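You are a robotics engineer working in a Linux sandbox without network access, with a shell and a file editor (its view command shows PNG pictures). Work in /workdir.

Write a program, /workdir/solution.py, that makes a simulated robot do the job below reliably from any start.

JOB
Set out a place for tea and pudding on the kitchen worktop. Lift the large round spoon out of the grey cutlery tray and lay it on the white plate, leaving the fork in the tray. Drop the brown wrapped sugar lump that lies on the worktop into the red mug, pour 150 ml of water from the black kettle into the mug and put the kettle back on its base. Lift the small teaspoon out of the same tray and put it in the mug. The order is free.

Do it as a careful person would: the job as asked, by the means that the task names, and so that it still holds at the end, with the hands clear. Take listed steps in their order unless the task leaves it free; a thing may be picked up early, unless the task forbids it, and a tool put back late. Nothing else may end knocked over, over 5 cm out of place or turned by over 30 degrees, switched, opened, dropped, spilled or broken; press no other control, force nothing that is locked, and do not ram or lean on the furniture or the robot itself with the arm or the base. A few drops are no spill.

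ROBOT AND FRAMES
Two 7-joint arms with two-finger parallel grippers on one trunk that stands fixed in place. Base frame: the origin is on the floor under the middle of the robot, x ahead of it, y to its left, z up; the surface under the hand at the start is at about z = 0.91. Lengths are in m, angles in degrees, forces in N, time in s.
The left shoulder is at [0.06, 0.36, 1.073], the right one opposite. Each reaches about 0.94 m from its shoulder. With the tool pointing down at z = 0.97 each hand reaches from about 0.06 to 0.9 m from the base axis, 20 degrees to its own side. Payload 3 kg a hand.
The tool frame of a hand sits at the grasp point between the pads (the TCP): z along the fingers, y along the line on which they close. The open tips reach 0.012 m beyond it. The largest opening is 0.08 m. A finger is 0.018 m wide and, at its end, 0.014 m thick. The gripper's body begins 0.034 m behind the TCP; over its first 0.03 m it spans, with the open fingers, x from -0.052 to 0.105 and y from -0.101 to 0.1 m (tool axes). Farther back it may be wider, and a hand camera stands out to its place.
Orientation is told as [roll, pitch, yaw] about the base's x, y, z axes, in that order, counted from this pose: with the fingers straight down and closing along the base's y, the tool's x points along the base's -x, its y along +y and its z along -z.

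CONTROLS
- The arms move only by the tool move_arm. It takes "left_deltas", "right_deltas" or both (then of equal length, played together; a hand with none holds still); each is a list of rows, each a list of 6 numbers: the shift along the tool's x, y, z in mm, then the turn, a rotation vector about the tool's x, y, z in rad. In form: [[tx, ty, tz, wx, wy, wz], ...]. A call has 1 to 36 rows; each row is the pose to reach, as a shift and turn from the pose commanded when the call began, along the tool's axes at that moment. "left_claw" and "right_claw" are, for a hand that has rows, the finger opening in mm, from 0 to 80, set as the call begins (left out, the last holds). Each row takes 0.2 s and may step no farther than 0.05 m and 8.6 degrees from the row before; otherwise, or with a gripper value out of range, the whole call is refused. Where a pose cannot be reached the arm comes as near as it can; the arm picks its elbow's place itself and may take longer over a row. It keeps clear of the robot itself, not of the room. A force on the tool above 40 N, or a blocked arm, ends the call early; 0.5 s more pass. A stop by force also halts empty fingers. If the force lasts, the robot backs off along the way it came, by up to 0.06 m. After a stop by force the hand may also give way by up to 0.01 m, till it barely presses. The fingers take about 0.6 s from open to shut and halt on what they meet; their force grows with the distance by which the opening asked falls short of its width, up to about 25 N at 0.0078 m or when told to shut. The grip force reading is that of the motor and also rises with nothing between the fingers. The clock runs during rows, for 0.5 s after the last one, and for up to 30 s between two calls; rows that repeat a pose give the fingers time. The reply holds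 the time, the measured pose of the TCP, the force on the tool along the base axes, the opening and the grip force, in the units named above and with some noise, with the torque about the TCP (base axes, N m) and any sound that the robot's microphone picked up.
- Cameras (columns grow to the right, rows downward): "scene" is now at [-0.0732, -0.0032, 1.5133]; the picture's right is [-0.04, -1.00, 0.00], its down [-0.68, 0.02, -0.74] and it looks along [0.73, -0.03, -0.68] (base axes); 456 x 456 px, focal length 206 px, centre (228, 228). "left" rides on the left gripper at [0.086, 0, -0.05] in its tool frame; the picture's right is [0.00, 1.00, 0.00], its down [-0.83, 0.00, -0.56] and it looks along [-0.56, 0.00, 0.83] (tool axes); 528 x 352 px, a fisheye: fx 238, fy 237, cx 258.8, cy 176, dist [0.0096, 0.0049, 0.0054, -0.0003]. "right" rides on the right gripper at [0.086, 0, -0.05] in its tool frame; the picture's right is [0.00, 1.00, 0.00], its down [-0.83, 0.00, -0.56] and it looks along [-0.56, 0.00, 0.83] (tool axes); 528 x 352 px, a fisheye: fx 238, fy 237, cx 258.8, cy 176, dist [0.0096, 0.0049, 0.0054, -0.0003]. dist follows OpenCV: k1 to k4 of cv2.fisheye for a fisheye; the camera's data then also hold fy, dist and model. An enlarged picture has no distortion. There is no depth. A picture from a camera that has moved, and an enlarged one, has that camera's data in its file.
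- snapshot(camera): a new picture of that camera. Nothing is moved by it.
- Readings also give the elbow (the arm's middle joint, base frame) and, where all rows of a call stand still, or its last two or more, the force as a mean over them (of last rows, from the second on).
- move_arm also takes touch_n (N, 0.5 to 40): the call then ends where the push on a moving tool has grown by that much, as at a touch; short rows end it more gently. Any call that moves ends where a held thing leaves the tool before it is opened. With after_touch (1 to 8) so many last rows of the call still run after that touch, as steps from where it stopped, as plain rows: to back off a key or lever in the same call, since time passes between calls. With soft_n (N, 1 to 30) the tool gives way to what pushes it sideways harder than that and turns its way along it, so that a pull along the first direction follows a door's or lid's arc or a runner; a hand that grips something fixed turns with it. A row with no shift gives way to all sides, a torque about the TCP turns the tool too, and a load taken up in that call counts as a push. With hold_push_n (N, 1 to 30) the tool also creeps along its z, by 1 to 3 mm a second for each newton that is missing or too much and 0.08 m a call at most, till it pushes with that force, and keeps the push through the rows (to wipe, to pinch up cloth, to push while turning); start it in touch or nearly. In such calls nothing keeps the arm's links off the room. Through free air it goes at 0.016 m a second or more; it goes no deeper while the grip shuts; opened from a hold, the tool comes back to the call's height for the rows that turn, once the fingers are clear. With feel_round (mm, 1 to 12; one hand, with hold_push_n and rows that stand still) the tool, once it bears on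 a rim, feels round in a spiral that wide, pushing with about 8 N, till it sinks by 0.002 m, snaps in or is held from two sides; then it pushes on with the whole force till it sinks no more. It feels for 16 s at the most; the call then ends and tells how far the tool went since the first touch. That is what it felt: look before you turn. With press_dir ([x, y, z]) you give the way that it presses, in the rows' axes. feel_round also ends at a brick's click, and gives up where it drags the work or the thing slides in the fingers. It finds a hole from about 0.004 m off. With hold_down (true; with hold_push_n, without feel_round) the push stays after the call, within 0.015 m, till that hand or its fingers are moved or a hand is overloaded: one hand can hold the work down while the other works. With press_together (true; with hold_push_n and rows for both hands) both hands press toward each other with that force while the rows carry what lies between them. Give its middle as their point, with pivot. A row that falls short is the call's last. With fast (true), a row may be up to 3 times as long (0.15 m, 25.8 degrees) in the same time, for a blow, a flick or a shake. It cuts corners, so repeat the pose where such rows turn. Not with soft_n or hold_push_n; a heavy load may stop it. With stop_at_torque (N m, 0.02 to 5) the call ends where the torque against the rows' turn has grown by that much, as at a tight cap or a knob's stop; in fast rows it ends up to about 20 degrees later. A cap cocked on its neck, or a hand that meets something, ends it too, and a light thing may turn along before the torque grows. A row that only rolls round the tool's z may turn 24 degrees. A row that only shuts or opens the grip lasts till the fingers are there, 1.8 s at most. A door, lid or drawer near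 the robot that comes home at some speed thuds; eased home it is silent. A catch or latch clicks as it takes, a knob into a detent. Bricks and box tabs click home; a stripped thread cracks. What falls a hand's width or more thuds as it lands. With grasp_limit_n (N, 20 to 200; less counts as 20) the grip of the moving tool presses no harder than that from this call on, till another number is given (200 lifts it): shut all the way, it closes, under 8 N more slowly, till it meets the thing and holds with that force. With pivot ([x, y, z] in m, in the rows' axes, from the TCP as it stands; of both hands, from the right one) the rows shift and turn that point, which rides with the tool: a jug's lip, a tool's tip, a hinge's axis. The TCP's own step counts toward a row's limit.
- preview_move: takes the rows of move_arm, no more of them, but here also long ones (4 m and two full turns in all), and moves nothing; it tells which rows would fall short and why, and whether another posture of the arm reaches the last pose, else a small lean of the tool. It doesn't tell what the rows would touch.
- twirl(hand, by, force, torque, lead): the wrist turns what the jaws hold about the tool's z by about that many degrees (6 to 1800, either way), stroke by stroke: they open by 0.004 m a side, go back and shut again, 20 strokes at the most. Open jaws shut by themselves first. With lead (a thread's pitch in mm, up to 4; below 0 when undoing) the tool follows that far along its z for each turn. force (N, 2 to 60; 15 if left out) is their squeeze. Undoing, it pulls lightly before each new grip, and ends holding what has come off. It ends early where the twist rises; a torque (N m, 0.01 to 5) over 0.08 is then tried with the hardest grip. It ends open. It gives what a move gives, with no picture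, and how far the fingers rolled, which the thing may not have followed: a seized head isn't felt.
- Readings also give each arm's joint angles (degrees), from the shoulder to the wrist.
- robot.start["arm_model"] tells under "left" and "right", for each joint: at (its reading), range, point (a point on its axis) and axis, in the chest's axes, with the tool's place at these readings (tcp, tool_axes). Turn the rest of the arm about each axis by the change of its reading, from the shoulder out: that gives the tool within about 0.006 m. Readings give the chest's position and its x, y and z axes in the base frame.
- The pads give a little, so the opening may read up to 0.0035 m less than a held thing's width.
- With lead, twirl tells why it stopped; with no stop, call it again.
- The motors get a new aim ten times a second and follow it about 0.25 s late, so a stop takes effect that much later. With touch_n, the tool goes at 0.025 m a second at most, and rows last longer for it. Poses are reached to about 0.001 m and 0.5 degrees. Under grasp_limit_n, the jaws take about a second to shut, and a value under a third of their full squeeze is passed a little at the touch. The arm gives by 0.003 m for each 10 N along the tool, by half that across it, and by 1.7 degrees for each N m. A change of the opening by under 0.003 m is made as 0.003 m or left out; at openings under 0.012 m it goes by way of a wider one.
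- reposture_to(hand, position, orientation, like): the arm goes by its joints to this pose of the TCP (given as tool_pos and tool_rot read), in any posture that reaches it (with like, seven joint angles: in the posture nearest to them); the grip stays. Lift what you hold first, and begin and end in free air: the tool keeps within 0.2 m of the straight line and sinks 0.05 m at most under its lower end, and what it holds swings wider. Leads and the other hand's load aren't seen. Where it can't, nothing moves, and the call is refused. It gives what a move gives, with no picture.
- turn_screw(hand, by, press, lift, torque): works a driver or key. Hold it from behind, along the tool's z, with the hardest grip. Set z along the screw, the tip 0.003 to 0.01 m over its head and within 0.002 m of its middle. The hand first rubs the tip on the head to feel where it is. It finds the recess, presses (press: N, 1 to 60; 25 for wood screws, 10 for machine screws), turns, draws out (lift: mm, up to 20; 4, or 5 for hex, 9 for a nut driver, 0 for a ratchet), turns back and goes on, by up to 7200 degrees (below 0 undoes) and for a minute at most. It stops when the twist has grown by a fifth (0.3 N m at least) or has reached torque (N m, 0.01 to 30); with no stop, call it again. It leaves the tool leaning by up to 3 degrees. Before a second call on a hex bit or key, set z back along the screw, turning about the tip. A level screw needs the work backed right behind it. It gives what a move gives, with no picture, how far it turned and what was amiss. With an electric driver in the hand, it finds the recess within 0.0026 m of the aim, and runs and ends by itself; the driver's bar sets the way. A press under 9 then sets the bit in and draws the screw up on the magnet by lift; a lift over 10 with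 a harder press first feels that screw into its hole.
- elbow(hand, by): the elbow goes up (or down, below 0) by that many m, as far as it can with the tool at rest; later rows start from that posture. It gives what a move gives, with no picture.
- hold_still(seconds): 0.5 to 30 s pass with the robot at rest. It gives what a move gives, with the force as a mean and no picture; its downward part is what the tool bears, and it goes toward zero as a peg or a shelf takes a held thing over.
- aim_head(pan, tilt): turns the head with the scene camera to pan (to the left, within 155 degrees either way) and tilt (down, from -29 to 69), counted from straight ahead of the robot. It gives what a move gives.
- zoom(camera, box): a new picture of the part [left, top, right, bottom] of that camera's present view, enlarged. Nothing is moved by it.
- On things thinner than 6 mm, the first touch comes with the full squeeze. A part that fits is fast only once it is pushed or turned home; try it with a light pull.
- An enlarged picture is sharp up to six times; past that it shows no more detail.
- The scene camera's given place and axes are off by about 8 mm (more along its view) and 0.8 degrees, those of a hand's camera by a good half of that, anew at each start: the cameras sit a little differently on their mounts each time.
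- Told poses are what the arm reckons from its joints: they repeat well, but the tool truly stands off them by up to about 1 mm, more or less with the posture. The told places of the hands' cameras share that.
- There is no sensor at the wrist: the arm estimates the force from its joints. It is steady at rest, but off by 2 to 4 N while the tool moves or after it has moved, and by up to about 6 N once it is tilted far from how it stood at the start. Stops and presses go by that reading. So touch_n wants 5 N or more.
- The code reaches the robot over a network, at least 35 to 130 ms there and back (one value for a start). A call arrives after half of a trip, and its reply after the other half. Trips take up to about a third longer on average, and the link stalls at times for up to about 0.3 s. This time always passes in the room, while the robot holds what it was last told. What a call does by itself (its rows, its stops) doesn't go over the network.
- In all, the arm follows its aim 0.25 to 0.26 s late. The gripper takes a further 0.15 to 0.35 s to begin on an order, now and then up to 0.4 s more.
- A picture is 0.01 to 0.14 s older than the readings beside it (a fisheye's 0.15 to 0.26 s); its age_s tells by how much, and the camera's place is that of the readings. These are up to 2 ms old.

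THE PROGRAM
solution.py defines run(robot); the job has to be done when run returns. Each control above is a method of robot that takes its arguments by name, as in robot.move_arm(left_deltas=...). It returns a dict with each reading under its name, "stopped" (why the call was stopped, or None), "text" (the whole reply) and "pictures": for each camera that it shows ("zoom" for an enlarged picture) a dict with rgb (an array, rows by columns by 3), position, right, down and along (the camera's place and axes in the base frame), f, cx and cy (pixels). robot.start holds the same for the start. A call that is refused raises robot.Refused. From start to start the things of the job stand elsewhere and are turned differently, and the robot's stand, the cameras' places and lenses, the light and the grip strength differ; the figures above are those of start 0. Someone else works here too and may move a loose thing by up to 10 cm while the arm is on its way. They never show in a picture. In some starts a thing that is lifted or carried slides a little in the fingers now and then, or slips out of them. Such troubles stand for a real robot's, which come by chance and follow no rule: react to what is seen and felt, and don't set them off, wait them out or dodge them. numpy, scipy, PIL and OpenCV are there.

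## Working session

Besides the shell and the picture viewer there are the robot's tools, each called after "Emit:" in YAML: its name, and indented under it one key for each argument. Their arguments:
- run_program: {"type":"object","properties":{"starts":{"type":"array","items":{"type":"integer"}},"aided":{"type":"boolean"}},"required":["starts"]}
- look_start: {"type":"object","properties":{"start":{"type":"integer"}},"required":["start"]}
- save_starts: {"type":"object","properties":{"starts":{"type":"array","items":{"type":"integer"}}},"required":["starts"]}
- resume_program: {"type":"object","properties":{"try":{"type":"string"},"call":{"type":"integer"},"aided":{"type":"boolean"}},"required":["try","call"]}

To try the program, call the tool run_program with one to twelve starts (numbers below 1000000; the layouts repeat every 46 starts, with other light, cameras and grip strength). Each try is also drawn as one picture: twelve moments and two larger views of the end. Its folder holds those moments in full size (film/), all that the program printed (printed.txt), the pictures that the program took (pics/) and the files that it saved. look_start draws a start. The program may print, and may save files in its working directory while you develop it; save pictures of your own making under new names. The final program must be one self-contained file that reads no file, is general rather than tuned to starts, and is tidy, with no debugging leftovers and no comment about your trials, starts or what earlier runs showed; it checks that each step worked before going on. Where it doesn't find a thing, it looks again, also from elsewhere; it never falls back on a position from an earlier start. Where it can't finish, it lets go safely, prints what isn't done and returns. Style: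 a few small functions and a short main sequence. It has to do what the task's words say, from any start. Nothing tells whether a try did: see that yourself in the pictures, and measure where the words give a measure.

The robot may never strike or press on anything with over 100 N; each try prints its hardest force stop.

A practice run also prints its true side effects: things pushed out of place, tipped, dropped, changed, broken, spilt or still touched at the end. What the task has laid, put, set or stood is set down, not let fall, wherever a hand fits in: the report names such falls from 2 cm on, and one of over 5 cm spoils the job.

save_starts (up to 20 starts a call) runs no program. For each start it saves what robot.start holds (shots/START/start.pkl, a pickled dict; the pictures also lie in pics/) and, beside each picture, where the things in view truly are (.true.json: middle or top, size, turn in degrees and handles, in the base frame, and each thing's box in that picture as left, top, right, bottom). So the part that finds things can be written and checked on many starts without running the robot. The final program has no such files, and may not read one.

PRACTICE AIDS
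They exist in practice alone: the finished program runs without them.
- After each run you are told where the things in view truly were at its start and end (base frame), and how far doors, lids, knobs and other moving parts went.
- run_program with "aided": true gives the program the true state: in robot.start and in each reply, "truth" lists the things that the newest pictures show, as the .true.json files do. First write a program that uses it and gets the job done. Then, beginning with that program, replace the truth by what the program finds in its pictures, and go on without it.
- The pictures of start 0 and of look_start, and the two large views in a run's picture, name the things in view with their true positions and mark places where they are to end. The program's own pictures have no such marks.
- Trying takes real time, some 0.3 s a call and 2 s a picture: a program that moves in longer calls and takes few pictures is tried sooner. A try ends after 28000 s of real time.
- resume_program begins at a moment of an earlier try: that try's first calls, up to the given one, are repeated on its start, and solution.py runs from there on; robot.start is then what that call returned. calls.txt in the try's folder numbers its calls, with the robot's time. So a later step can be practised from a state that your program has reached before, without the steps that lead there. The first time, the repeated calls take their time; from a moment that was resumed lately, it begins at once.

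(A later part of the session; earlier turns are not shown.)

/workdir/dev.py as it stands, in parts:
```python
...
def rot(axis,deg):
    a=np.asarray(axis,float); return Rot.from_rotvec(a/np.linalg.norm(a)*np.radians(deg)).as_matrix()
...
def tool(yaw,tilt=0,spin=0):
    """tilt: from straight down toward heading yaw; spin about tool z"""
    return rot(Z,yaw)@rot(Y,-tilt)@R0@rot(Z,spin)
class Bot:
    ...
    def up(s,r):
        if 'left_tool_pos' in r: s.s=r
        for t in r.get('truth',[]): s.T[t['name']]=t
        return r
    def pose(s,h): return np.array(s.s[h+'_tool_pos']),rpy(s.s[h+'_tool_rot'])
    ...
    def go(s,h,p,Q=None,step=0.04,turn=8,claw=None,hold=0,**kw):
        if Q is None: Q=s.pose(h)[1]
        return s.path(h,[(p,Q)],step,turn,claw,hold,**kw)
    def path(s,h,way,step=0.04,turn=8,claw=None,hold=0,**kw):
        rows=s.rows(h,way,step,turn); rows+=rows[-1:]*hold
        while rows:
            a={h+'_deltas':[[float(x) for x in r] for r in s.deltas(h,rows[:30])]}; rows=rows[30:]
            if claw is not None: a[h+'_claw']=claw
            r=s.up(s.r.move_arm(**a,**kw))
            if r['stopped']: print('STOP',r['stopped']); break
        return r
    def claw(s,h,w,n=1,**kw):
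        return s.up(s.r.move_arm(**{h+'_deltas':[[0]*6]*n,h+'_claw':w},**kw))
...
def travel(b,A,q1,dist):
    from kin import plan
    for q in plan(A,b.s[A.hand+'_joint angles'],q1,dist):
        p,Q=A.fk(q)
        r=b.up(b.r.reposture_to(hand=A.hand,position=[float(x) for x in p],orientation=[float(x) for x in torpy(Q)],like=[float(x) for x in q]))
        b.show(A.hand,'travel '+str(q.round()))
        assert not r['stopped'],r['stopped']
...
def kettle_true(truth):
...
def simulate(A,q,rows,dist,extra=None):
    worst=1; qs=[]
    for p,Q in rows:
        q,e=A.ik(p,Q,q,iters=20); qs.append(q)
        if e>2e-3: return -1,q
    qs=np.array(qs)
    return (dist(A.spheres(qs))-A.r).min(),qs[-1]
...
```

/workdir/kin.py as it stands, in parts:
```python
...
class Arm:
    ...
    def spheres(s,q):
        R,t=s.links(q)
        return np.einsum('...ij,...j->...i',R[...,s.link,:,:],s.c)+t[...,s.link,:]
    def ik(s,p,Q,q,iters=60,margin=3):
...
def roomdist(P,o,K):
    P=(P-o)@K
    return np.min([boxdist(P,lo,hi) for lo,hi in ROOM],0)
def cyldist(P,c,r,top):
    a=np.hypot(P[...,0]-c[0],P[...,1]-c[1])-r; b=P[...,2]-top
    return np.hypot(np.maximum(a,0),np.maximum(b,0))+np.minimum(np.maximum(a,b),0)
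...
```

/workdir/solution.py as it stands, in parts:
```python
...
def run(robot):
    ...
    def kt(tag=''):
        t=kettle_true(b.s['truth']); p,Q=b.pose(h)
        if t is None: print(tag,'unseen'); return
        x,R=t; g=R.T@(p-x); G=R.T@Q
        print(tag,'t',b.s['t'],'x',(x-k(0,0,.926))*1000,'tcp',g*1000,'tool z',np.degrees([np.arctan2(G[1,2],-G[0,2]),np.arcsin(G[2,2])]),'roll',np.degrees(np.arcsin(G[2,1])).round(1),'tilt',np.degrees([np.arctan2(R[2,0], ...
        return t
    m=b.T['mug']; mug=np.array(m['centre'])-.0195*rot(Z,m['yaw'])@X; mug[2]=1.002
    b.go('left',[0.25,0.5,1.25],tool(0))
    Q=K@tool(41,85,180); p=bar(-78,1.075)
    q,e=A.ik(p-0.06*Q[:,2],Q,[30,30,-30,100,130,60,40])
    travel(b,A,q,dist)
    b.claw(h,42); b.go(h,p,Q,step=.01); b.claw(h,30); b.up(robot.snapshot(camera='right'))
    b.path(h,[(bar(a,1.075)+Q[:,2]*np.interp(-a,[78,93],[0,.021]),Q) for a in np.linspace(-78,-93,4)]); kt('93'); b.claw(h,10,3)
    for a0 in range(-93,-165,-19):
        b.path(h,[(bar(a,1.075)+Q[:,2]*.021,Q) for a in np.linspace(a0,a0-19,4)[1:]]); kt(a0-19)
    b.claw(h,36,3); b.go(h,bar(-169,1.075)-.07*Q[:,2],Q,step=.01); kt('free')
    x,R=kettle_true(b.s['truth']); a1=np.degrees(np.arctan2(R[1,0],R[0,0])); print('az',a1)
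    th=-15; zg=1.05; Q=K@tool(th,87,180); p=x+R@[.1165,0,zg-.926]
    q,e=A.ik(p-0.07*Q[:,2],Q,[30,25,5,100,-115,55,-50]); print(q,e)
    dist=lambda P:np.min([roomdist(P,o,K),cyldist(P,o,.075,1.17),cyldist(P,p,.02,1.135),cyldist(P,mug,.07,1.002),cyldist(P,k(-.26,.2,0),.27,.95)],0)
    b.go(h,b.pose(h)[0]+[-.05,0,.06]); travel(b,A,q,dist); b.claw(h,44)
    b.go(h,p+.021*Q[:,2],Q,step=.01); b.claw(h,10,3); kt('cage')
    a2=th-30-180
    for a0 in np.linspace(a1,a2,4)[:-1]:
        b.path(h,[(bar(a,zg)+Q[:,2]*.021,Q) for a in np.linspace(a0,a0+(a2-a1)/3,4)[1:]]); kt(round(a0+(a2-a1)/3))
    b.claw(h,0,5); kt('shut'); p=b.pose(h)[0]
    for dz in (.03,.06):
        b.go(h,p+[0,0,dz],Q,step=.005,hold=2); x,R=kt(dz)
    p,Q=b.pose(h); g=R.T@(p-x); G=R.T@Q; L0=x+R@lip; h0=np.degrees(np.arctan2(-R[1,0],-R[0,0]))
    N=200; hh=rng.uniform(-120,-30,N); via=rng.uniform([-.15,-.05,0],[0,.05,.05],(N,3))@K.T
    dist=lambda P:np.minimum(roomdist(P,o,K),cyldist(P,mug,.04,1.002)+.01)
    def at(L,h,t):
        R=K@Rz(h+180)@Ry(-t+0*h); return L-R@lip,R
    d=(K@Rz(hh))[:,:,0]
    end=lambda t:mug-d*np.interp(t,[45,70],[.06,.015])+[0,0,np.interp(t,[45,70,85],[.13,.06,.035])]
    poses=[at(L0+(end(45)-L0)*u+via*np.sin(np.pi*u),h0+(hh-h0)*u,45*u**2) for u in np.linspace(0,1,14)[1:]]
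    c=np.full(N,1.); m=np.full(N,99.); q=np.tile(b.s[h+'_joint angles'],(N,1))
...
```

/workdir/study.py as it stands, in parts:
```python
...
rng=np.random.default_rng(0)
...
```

Emit:
run_program:
  starts: [29,24]
  aided: true

```text
start 29: the program ran to its end; ended at 175 s after 148 calls; force stops 0; side effects: kettle base was pushed out of place; picture: runs/015_start29/film.png
truly, at the start (base frame, m): spoon middle [0.55, 0.175, 0.917], turned 0.0 degrees; side plate middle [0.481, -0.023, 0.921], turned -14.0 degrees; wrapped sugar lump middle [0.525, -0.4, 0.916], turned 63.0 degrees; mug middle [0.478, -0.234, 0.956], turned -27.0 degrees; kettle middle [0.816, -0.114, 1.03], turned -78.0 degrees; teaspoon middle [0.55, 0.265, 0.917], turned 0.0 degrees; spoon tray middle [0.55, 0.23, 0.925], turned 90.0 degrees; fork middle [0.55, 0.315, 0.917], turned 0.0 degrees; kettle lid middle [0.811, -0.089, 1.136], turned to -0.0 degrees (shut 0.0, open 82.0); kettle switch middle [0.73, -0.157, 0.948], turned to 0.0 degrees (shut 0.0, open 14.0)
truly, at the end (base frame, m): spoon middle [0.55, 0.175, 0.917], turned 0.0 degrees; side plate middle [0.481, -0.023, 0.921], turned -14.0 degrees; wrapped sugar lump middle [0.525, -0.4, 0.916], turned 63.0 degrees; mug middle [0.478, -0.234, 0.956], turned -27.0 degrees; kettle middle [0.836, -0.027, 1.03], turned -85.0 degrees; kettle base top [0.829, 0.002, 0.927], turned 0.0 degrees; teaspoon middle [0.55, 0.265, 0.917], turned 0.0 degrees; kettle lid middle [0.833, -0.002, 1.136], turned to -0.0 degrees (shut 0.0, open 82.0); kettle switch middle [0.745, -0.06, 0.948], turned to 0.0 degrees (shut 0.0, open 14.0); spoon tray middle [0.55, 0.23, 0.925], turned 90.0 degrees; fork middle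 [0.55, 0.315, 0.917], turned 0.0 degrees; kettle base middle [0.829, 0.002, 0.921], turned -78.0 degrees; cutlery drawer middle [0.598, -0.19, 0.797], slid to 0.0 (shut 0.0, open 0.42)
truly, parts that move: kettle lid turns from 0 (shut) to 82 (open) degrees: -0 at the start, -0 to -0 on the way, -0 at the end; kettle switch turns from 0 (shut) to 14 (open) degrees: 0 at the start, 0 to 0 on the way, 0 at the end; cutlery drawer slides from 0 (shut) to 420 (open) mm: 0 at the start, 0 to 0 on the way, 0 at the end; portion drawer slides from 0 (shut) to 420 (open) mm: 0 at the start, 0 to 0 on the way, 0 at the end
9, -1.6]
['the right forearm leant on something, up to 13 N'] {}
STOP stopped in row 2 (right hand): the arm was blocked (forearm on something outside); the commanded pose is now the measured one
86 df [0.03, 0.02, 0.02, 0.03, 0.02] t 128.9 x [23.  87.6  0. ] tcp [ -35.9 -314.8  238.9] tool z [-66.3  46.8] roll 25.3 tilt [0.  0.1] w 0.0 F [3.3, -2.1, -1.7]
['the right forearm leant on something, up to 10 N'] {}
STOP stopped in row 2 (right hand): the arm was blocked (forearm on something outside); the commanded pose is now the measured one
88 df [-0.03, -0.02, -0.04, -0.06, -0.05] t 135.7 x [23.  87.6  0. ] tcp [ -36.3 -314.3  238.5] tool z [-66.1  47. ] roll 25.0 tilt [0.  0.1] w 0.0 F [4.9, -0.3, -2.2]
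['the right forearm leant on something, up to 10 N'] {}
STOP stopped in row 2 (right hand): the arm was blocked (forearm on something outside); the commanded pose is now the measured one
90 df [-0.06, -0.06, -0.07, -0.07, -0.07] t 143.3 x [23.  87.6  0. ] tcp [ -40.5 -316.   237.8] tool z [-65.   47.9] roll 24.1 tilt [0.  0.1] w 0.0 F [5.2, -0.2, -2.8]
[] {}
STOP stopped in row 4 (right hand): the arm was blocked (forearm on something outside); the commanded pose is now the measured one
92 df [0.01, 0.01, 0.01, 0.01, -0.01] t 150.5 x [23.  87.6  0. ] tcp [ -43.  -312.6  234.9] tool z [-59.1  50.4] roll 20.5 tilt [0.  0.1] w 0.0 F [5.2, -1.1, -1.0]
['the right forearm leant on something, up to 15 N'] {}
STOP stopped in row 2 (right hand): the arm was blocked (forearm on something outside); the commanded pose is now the measured one
94 df [0.62, 0.62, 0.6, 0.59, 0.59] t 158.2 x [23.  87.6  0. ] tcp [ -45.6 -314.   233.7] tool z [-57.9  51. ] roll 19.6 tilt [0.  0.1] w 0.0 F [4.4, -1.3, -2.3]
[] {}
STOP stopped in row 5 (right hand): the arm was blocked; the commanded pose is now the measured one
96 df [-0.24, -0.24, -0.26, -0.24, -0.24] t 166.3 x [23.  87.6  0. ] tcp [ -46.7 -308.5  229.5] tool z [-48.8  53.5] roll 14.8 tilt [0.  0.1] w 0.0 F [5.9, -1.1, -1.8]
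[] {}
STOP stopped in row 4 (right hand): the arm was blocked; the commanded pose is now the measured one
98 df [0.0, -0.01, -0.02, 0.0, -0.01] t 173.5 x [23.  87.6  0. ] tcp [ -46.4 -304.1  228.2] tool z [-42.3  54.6] roll 11.8 tilt [0.  0.1] w 0.0 F [4.0, -1.2, -3.4]
[] {}
STOP stopped in row 3 (right hand): the arm was blocked; the commanded pose is now the measured one
back t 174.8 x [23.  87.6  0. ] tcp [ -46.2 -301.3  228.5] tool z [-37.9  54.9] roll 10.0 tilt [0.  0.1] w 0.0 F [4.7, -3.0, -0.8]

start 24: the program crashed; ended at 67 s after 32 calls; force stops 0; side effects: kettle base was pushed out of place; picture: runs/015_start24/film.png
truly, at the start (base frame, m): spoon middle [0.55, 0.175, 0.917], turned 0.0 degrees; side plate middle [0.51, -0.01, 0.921], turned 0.0 degrees; wrapped sugar lump middle [0.647, -0.319, 0.916], turned 42.0 degrees; mug middle [0.499, -0.182, 0.956], turned -25.0 degrees; kettle middle [0.816, -0.114, 1.03], turned -78.0 degrees; teaspoon middle [0.55, 0.265, 0.917], turned 0.0 degrees; spoon tray middle [0.55, 0.23, 0.925], turned 90.0 degrees; fork middle [0.55, 0.315, 0.917], turned 0.0 degrees; kettle lid middle [0.811, -0.089, 1.136], turned to -0.0 degrees (shut 0.0, open 82.0)
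truly, at the end (base frame, m): spoon middle [0.55, 0.175, 0.917], turned 0.0 degrees; side plate middle [0.51, -0.01, 0.921], turned 0.0 degrees; wrapped sugar lump middle [0.647, -0.319, 0.916], turned 42.0 degrees; mug middle [0.499, -0.182, 0.956], turned -25.0 degrees; kettle middle [0.795, 0.029, 1.037], turned -91.0 degrees; kettle base top [0.75, -0.06, 0.927], turned -20.0 degrees; teaspoon middle [0.55, 0.265, 0.917], turned 0.0 degrees; kettle switch middle [0.695, -0.011, 0.972], turned to -0.0 degrees (shut 0.0, open 14.0); kettle lid middle [0.806, 0.08, 1.133], turned to -0.0 degrees (shut 0.0, open 82.0); spoon tray middle [0.55, 0.23, 0.925], turned 90.0 degrees; kettle base middle [0.75, -0.06, 0.921], turned -98.0 degrees; fork middle [0.55, 0.315, 0.917], turned 0.0 degrees
truly, parts that move: kettle lid turns from 0 (shut) to 82 (open) degrees: -0 at the start, -0 to -0 on the way, -0 at the end; kettle switch turns from 0 (shut) to 14 (open) degrees: 0 at the start, 0 to 0 on the way, -0 at the end; cutlery drawer slides from 0 (shut) to 420 (open) mm: 0 at the start, 0 to 0 on the way, 0 at the end; portion drawer slides from 0 (shut) to 420 (open) mm: 0 at the start, 0 to 0 on the way, 0 at the end
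.  -9.   4. 120.   1.  50.   4.] 29.6 right [0.5136, -0.0128, 1.167] [1.5, -18.8, 32.5] F [-0.7, 0.4, 0.2] M [-0.08, -0.02, -0.03] w 0.0357 0.0 q [35.5, -8.7, 1.9, 120.2, 0.3, 49.7, 4.4]
travel [  33.   13.    5.  123. -117.   64.  -38.] 33.2 right [0.6475, -0.0684, 1.0608] [1.4, 87.0, 166.2] F [0.7, -3.6, -0.6] M [-0.03, -0.51, 0.43] w 0.0357 0.1 q [35.3, 13.2, 2.6, 123.2, -116.8, 63.5, -38.5]
cage t 38.5 x [-29.5 106.    4.9] tcp [134.3 -66.   89.4] tool z [108.6  -1.2] roll -15.2 tilt [13.8 -6.7] w 0.0096 F [0.6, -1.9, -0.2]
-139 t 40.2 x [-29.5 106.    4.9] tcp [207.2 -63.4  64.5] tool z [109.1  -1.1] roll -15.2 tilt [13.8 -6.7] w 0.0096 F [0.1, -2.0, -1.1]
-182 t 41.4 x [-29.5 106.    4.9] tcp [125.6 -86.3  80.1] tool z [109.   -1.2] roll -15.2 tilt [13.8 -6.7] w 0.0096 F [0.4, -2.3, 0.1]
-225 t 42.5 x [-20.4 114.3   8.4] tcp [ 69.9 -62.9  95.2] tool z [108.7  -0.1] roll -20.5 tilt [18.4 -8.7] w 0.0081 F [-10.5, -8.8, 8.5]
shut t 44.4 x [-20.5 113.6   5.9] tcp [ 66.4 -59.9  98.5] tool z [107.8  -1. ] roll -18.2 tilt [16.9 -7.3] w 0.0 F [-7.7, -6.7, 5.9]
0.03 t 46.8 x [-23.9 118.4   3.7] tcp [ 74.5 -52.4 130.9] tool z [102.7  -0.2] roll -14.3 tilt [13.2 -6.1] w 0.0 F [-0.7, -1.6, -0.3]
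0.06 t 49.2 x [-23.8 118.6   3.3] tcp [ 85.4 -54.3 162.9] tool z [103.4  -1.1] roll -14.8 tilt [14.1 -5.1] w 0.0 F [-0.4, -2.1, -0.8]
plan 0.02113059644297354 1.0 -43.6537912552446 [  57.1   54.6  -33.6   59.4  -54.7  158.  -171.4]
over t 61.5 x [-23.8 118.6   3.3] tcp [ 110.5 -423.7  225.1] tool z [-127.8   -4.6] roll 37.1 tilt [14.1 -5.1] w 0.0 F [-2.0, -2.6, 0.7]
55 t 63.6 x [-23.8 118.6   3.3] tcp [ 131.3 -398.9  214.2] tool z [-129.3   -2.3] roll 46.9 tilt [14.1 -5.1] w 0.0 F [-2.6, -2.1, 1.0]
Traceback (most recent call last):
  File "solution.py", line 57, in run
    b.path(h,[tcp(*at(end(t),hh,t))],step=.01,turn=2,hold=2); x,R=kt(t)
    ~~~~~~^^^^^^^^^^^^^^^^^^^^^^^^^^^^^^^^^^^^^^^^^^^^^^^^^^
  File "/workdir/dev.py", line 42, in path
    r=s.up(s.r.move_arm(**a,**kw))
           ~~~~~~~~~~~~^^^^^^^^^^
Refused: row 1 steps farther than a row can; nothing moved
```

```bash
cd /workdir; head -14 runs/015_start29/printed.txt | cut -c1-200; head -12 runs/015_start24/printed.txt | cut -c1-200; cat runs/015_start24/calls.txt | head -20 | cut -c1-150
```

```text
via [ 26. -36.   7. 153.  68.  38.  -1.] 0.0
travel [ 26. -36.   7. 153.  68.  38.  -1.] 5.7 right [0.4062, -0.0709, 1.1571] [53.0, -3.3, -14.2] F [0.9, -2.8, -1.0] M [0.15, 0.04, 0.55] w 0.0801 0.1 q [25.6, -36.0, 7.9, 152.5, 68.4, 38.1, -1.2]
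travel [ 31.  23. -31. 109. 130.  55.  46.] 8.2 right [0.7886, -0.2371, 1.0799] [-2.6, 85.1, -141.8] F [2.6, -0.5, 0.2] M [0.04, 0.24, 0.37] w 0.0801 0.1 q [30.5, 23.3, -30.3, 108.9, 129.9, 54.8, 45.6
93 t 14.0 x [-2.6  4.3 -0.1] tcp [111.1  -4.9 148.9] tool z [59.3 -4.5] roll 0.3 tilt [ 0.1 -0. ] w 0.0319 F [9.1, -8.5, 2.0]
-112 t 16.8 x [-31.5  29.3   0.8] tcp [115.3  -3.1 149. ] tool z [53.3 -5.6] roll 1.0 tilt [-0.8  0.3] w 0.0235 F [9.0, -5.4, 4.8]
-131 t 18.0 x [-47.8  45.7   2. ] tcp [116.2  -3.9 148.8] tool z [46.4 -7. ] roll 0.1 tilt [-1.5  1. ] w 0.0235 F [8.8, -5.8, 3.7]
-150 t 19.2 x [-70.   74.4   1.9] tcp [116.4  -3.7 148.3] tool z [45.3 -6.6] roll 0.4 tilt [-1.4  0.8] w 0.0235 F [7.9, -6.6, 6.3]
-169 t 20.5 x [-86.  111.6   1.7] tcp [116.4  -3.6 148.8] tool z [45.4 -6.2] roll 0.6 tilt [-1.4  0.3] w 0.0235 F [5.6, -6.7, 2.6]
free t 25.1 x [-85.7 111.4   1.5] tcp [178.1 -67.5 155. ] tool z [44.4 -5.3] roll -0.1 tilt [-1.2 -0.1] w 0.0364 F [2.5, -1.4, 1.9]
az -93.7204377152503
[  32.4   13.7    5.   123.8 -118.4   63.9  -37.2] 4.96944811276717e-06
via [ 39.  -1.   8. 123.  -9.  50.  -3.] 0.0
travel [ 39.  -1.   8. 123.  -9.  50.  -3.] 31.1 right [0.4552, 0.0419, 1.0628] [-8.3, -6.6, 56.5] F [0.5, 0.9, 0.0] M [-0.16, -0.03, 0.07] w 0.0364 0.1 q [47.5, -0.6, -0.3, 122.7, -9.3, 50.4, -3.3]
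travel [  32.   14.    5.  124. -118.   64.  -37.] 34.4 right [0.6496, -0.0749, 1.053] [-1.3, 87.1, 163.6] F [6.5, -1.7, -0.5] M [-0.04, 0.17, -0.09] w 0.0364 0.1 q [32.8, 13.8, 4.5, 123.7, -118.4, 63
via [ 22. -28.   9. 151.  92.  40.  16.] 0.0
travel [ 22. -28.   9. 151.  92.  40.  16.] 6.1 right [0.4358, -0.0627, 1.1279] [57.8, 32.6, -35.7] F [-0.2, -2.1, -1.1] M [-0.07, 0.17, 0.28] w 0.08 0.0 q [20.3, -28.0, 10.5, 150.9, 92.3, 40.6, 16.3]
travel [ 31.  23. -31. 109. 130.  55.  46.] 8.3 right [0.7895, -0.2367, 1.0795] [-2.9, 84.9, -141.9] F [0.1, -2.3, -1.1] M [-0.03, -0.05, 0.26] w 0.08 0.0 q [30.7, 23.4, -30.5, 108.8, 129.8, 54.7, 45.
93 t 13.9 x [-2.3  4.4  0. ] tcp [111.   -4.9 148.7] tool z [59.2 -4.8] roll 0.1 tilt [0.  0.1] w 0.031 F [5.5, -9.6, 0.5]
-112 t 16.5 x [-16.   40.5   8.9] tcp [114.9  -3.  149. ] tool z [ 48.5 -10. ] roll 2.9 tilt [-5.6  1.8] w 0.0229 F [5.8, -5.5, -2.0]
-131 t 17.6 x [-44.5  56.5   8.2] tcp [115.8  -3.5 149.3] tool z [44.2 -9.9] roll 2.6 tilt [-5.1  1.1] w 0.0229 F [3.7, -2.1, -0.3]
-150 t 18.8 x [-69.6  81.2   7.3] tcp [116.1  -3.6 148.8] tool z [43.9 -7.6] roll 2.5 tilt [-3.8 -0. ] w 0.0229 F [2.4, -3.3, -0.4]
-169 t 19.9 x [-83.9 114.6   8.8] tcp [116.   -3.4 148.7] tool z [43.7 -6.2] roll 2.6 tilt [-3.3 -0.6] w 0.0226 F [1.1, -5.4, 1.6]
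free t 24.2 x [-84.  114.9   6.9] tcp [188.7 -63.5 145.8] tool z [43.6 -4.8] roll -0.3 tilt [0.2 0.1] w 0.0357 F [0.5, -1.6, -1.4]
az -95.28063689346476
[  32.7   13.2    5.3  123.3 -117.4   63.8  -38.5] 3.897212020463675e-06
via [ 33.  -9.   4. 120.   1.  50.   4.] 0.0
1 2.8 s move_arm
2 6.1 s reposture_to
3 8.3 s reposture_to
4 9.5 s move_arm
5 11.4 s move_arm
6 12.5 s move_arm
7 12.6 s snapshot
8 13.9 s move_arm
9 15.3 s move_arm
10 16.5 s move_arm
11 17.6 s move_arm
12 18.8 s move_arm
13 19.9 s move_arm
14 21.8 s move_arm
15 24.2 s move_arm
16 25.1 s move_arm
17 29.6 s reposture_to
18 33.2 s reposture_to
19 34.3 s move_arm
20 36.9 s move_arm
```

View /workdir/runs/015_start24/film.png

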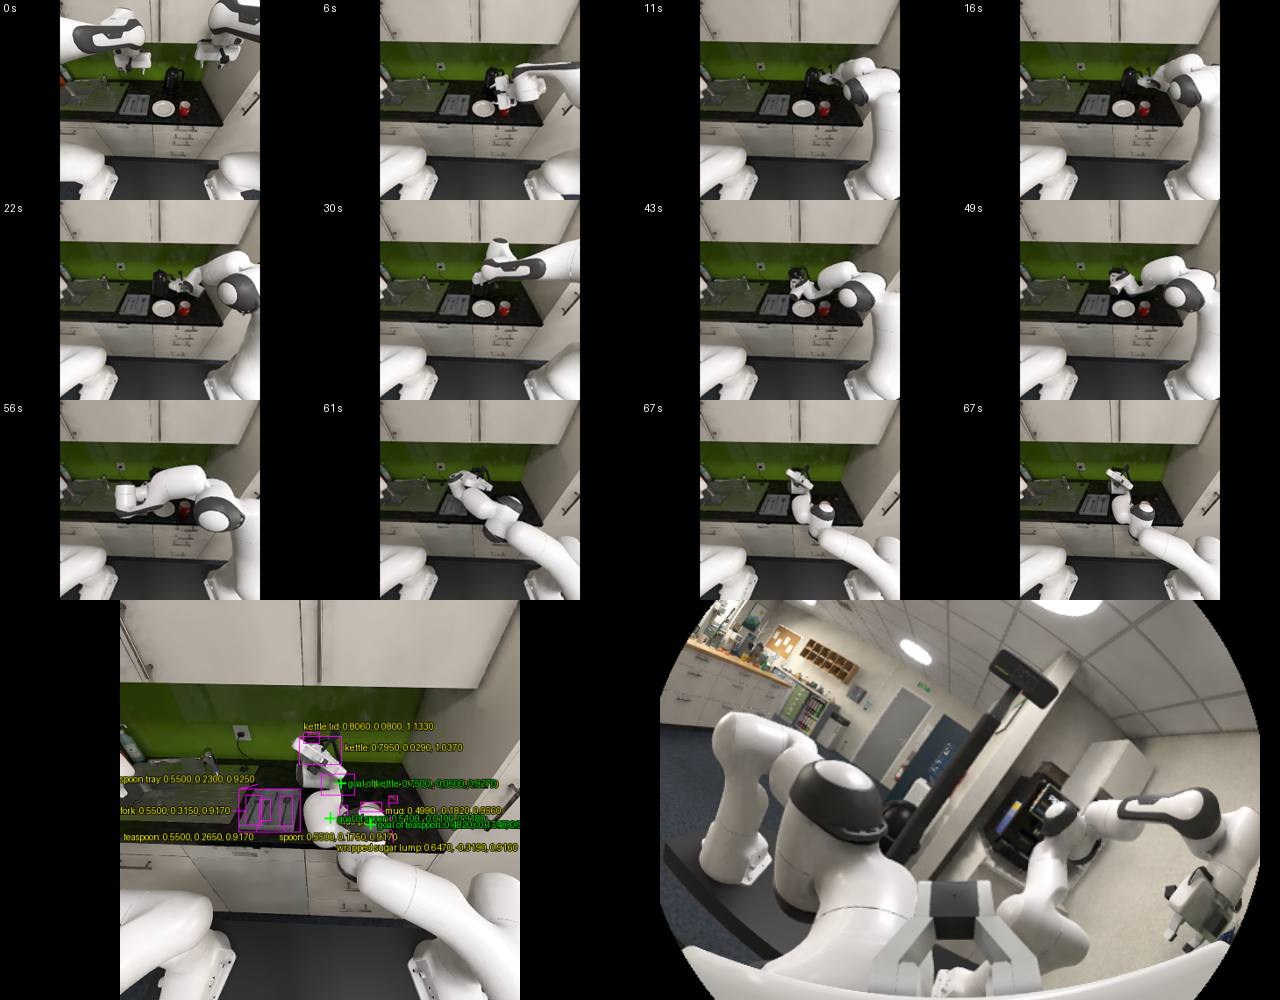

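```bash
cd /workdir; python3 - <<'EOF'
s=open('solution.py').read()
i=s.index("    Q=K@tool(41,85,180)"); j=s.index("    b.claw(h,0,5); kt('shut')")
s=s[:i]+'''    th=-15; a2=th-30-180
    def turnpose(a): return k(*(rot(Z,a)@X*.1135+[0,0,1.09])),K@tool(a+180-38,48,0)
    p,Q=turnpose(-78)
    qs,e=A.ik(p-0.045*Q[:,2],Q,np.array([20,20,-10,90,50,50,-70.])+rng.normal(0,15,(40,7)))
    r=[simulate(A,q,[turnpose(a) for a in np.linspace(-78,a2,20)],lambda P:roomdist(P,o,K)) for q in qs]
    c0=(dist(A.spheres(qs))-A.r).min(-1)
    i=np.argmax([min(c,d) for (c,q),d in zip(r,c0)]); print(qs[i],c0[i]*1000,r[i])
    travel(b,A,qs[i],dist)
    b.claw(h,44); b.up(robot.snapshot(camera='right')); b.go(h,p,Q,step=.01); b.claw(h,0,5); kt('pinch')
    for a0 in np.linspace(-78,a2,6)[:-1]:
        b.path(h,[turnpose(a) for a in np.linspace(a0,a0+(a2+78)/5,6)[1:]]); kt(round(a0+(a2+78)/5))
    b.claw(h,44,3); p,Q=b.pose(h); b.go(h,p-.07*Q[:,2],Q,step=.02); kt('free'); print(b.T.get('kettle base'))
    x,R=kettle_true(b.s['truth']); a1=np.degrees(np.arctan2(R[1,0],R[0,0])); print('az',a1)
    zg=1.05; Q=K@tool(th,87,180); p=x+R@[.1165,0,zg-.926]
    q,e=A.ik(p-0.07*Q[:,2],Q,[30,25,5,100,-115,55,-50]); print(q,e)
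    dist=lambda P:np.min([roomdist(P,o,K),cyldist(P,o,.075,1.17),cyldist(P,p,.02,1.135),cyldist(P,mug,.07,1.002),cyldist(P,k(-.26,.2,0),.27,.95)],0)
    travel(b,A,q,dist); b.up(robot.snapshot(camera='right'))
    b.go(h,p+.021*Q[:,2],Q,step=.01)
'''+s[j:]
s=s.replace("    p,Q=b.pose(h); g=R.T@(p-x); G=R.T@Q; L0=","    assert x[2]>.95\n    p,Q=b.pose(h); g=R.T@(p-x); G=R.T@Q; L0=")
open('solution.py','w').write(s)
EOF
```

```text
(no output)
```

Emit:
run_program:
  starts: [29,24]
  aided: true

```text
start 29: the program crashed; ended at 3 s after 1 calls; force stops 0; side effects: none; picture: runs/016_start29/film.png
truly, at the start (base frame, m): spoon middle [0.55, 0.175, 0.917], turned 0.0 degrees; side plate middle [0.481, -0.023, 0.921], turned -14.0 degrees; wrapped sugar lump middle [0.525, -0.4, 0.916], turned 63.0 degrees; mug middle [0.478, -0.234, 0.956], turned -27.0 degrees; kettle middle [0.816, -0.114, 1.03], turned -78.0 degrees; teaspoon middle [0.55, 0.265, 0.917], turned 0.0 degrees; spoon tray middle [0.55, 0.23, 0.925], turned 90.0 degrees; fork middle [0.55, 0.315, 0.917], turned 0.0 degrees; kettle lid middle [0.811, -0.089, 1.136], turned to -0.0 degrees (shut 0.0, open 82.0); kettle switch middle [0.73, -0.157, 0.948], turned to 0.0 degrees (shut 0.0, open 14.0)
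truly, at the end (base frame, m): spoon middle [0.55, 0.175, 0.917], turned 0.0 degrees; side plate middle [0.481, -0.023, 0.921], turned -14.0 degrees; wrapped sugar lump middle [0.525, -0.4, 0.916], turned 63.0 degrees; mug middle [0.478, -0.234, 0.956], turned -27.0 degrees; kettle middle [0.816, -0.114, 1.03], turned -78.0 degrees; teaspoon middle [0.55, 0.265, 0.917], turned 0.0 degrees; kettle lid middle [0.811, -0.089, 1.136], turned to -0.0 degrees (shut 0.0, open 82.0); kettle switch middle [0.73, -0.157, 0.948], turned to 0.0 degrees (shut 0.0, open 14.0)
truly, parts that move: kettle lid turns from 0 (shut) to 82 (open) degrees: -0 at the start, -0 to -0 on the way, -0 at the end; kettle switch turns from 0 (shut) to 14 (open) degrees: 0 at the start, 0 to 0 on the way, 0 at the end
[  5.3  28.5  -3.2  81.8  54.   56.1 -87.5] -8.9957219579314 (-1, array([ 54.9,  71.9, -70.2,  26.6,  16.1, 105.5,  94.4]))
Traceback (most recent call last):
  File "solution.py", line 27, in run
    travel(b,A,qs[i],dist)
    ~~~~~~^^^^^^^^^^^^^^^^
  File "/workdir/dev.py", line 60, in travel
    for q in plan(A,b.s[A.hand+'_joint angles'],q1,dist):
             ~~~~^^^^^^^^^^^^^^^^^^^^^^^^^^^^^^^^^^^^^^^
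  File "/workdir/kin.py", line 67, in plan
    assert clear(q1)>.005,clear(q1)
           ^^^^^^^^^^^^^^
AssertionError: -0.008995721957931399

start 24: the program crashed; ended at 3 s after 1 calls; force stops 0; side effects: none; picture: runs/016_start24/film.png
truly, at the start (base frame, m): spoon middle [0.55, 0.175, 0.917], turned 0.0 degrees; side plate middle [0.51, -0.01, 0.921], turned 0.0 degrees; wrapped sugar lump middle [0.647, -0.319, 0.916], turned 42.0 degrees; mug middle [0.499, -0.182, 0.956], turned -25.0 degrees; kettle middle [0.816, -0.114, 1.03], turned -78.0 degrees; teaspoon middle [0.55, 0.265, 0.917], turned 0.0 degrees; spoon tray middle [0.55, 0.23, 0.925], turned 90.0 degrees; fork middle [0.55, 0.315, 0.917], turned 0.0 degrees; kettle lid middle [0.811, -0.089, 1.136], turned to -0.0 degrees (shut 0.0, open 82.0)
truly, at the end (base frame, m): spoon middle [0.55, 0.175, 0.917], turned 0.0 degrees; side plate middle [0.51, -0.01, 0.921], turned 0.0 degrees; wrapped sugar lump middle [0.647, -0.319, 0.916], turned 42.0 degrees; mug middle [0.499, -0.182, 0.956], turned -25.0 degrees; kettle middle [0.816, -0.114, 1.03], turned -78.0 degrees; teaspoon middle [0.55, 0.265, 0.917], turned 0.0 degrees; kettle lid middle [0.811, -0.089, 1.136], turned to -0.0 degrees (shut 0.0, open 82.0)
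truly, parts that move: kettle lid turns from 0 (shut) to 82 (open) degrees: -0 at the start, -0 to -0 on the way, -0 at the end
[  5.3  28.5  -3.2  81.8  54.   56.1 -87.5] -9.029056976573377 (-1, array([ 55. ,  71.9, -70.2,  26.6,  16.1, 105.5,  94.4]))
Traceback (most recent call last):
  File "solution.py", line 27, in run
    travel(b,A,qs[i],dist)
    ~~~~~~^^^^^^^^^^^^^^^^
  File "/workdir/dev.py", line 60, in travel
    for q in plan(A,b.s[A.hand+'_joint angles'],q1,dist):
             ~~~~^^^^^^^^^^^^^^^^^^^^^^^^^^^^^^^^^^^^^^^
  File "/workdir/kin.py", line 67, in plan
    assert clear(q1)>.005,clear(q1)
           ^^^^^^^^^^^^^^
AssertionError: -0.009029056976573378
```

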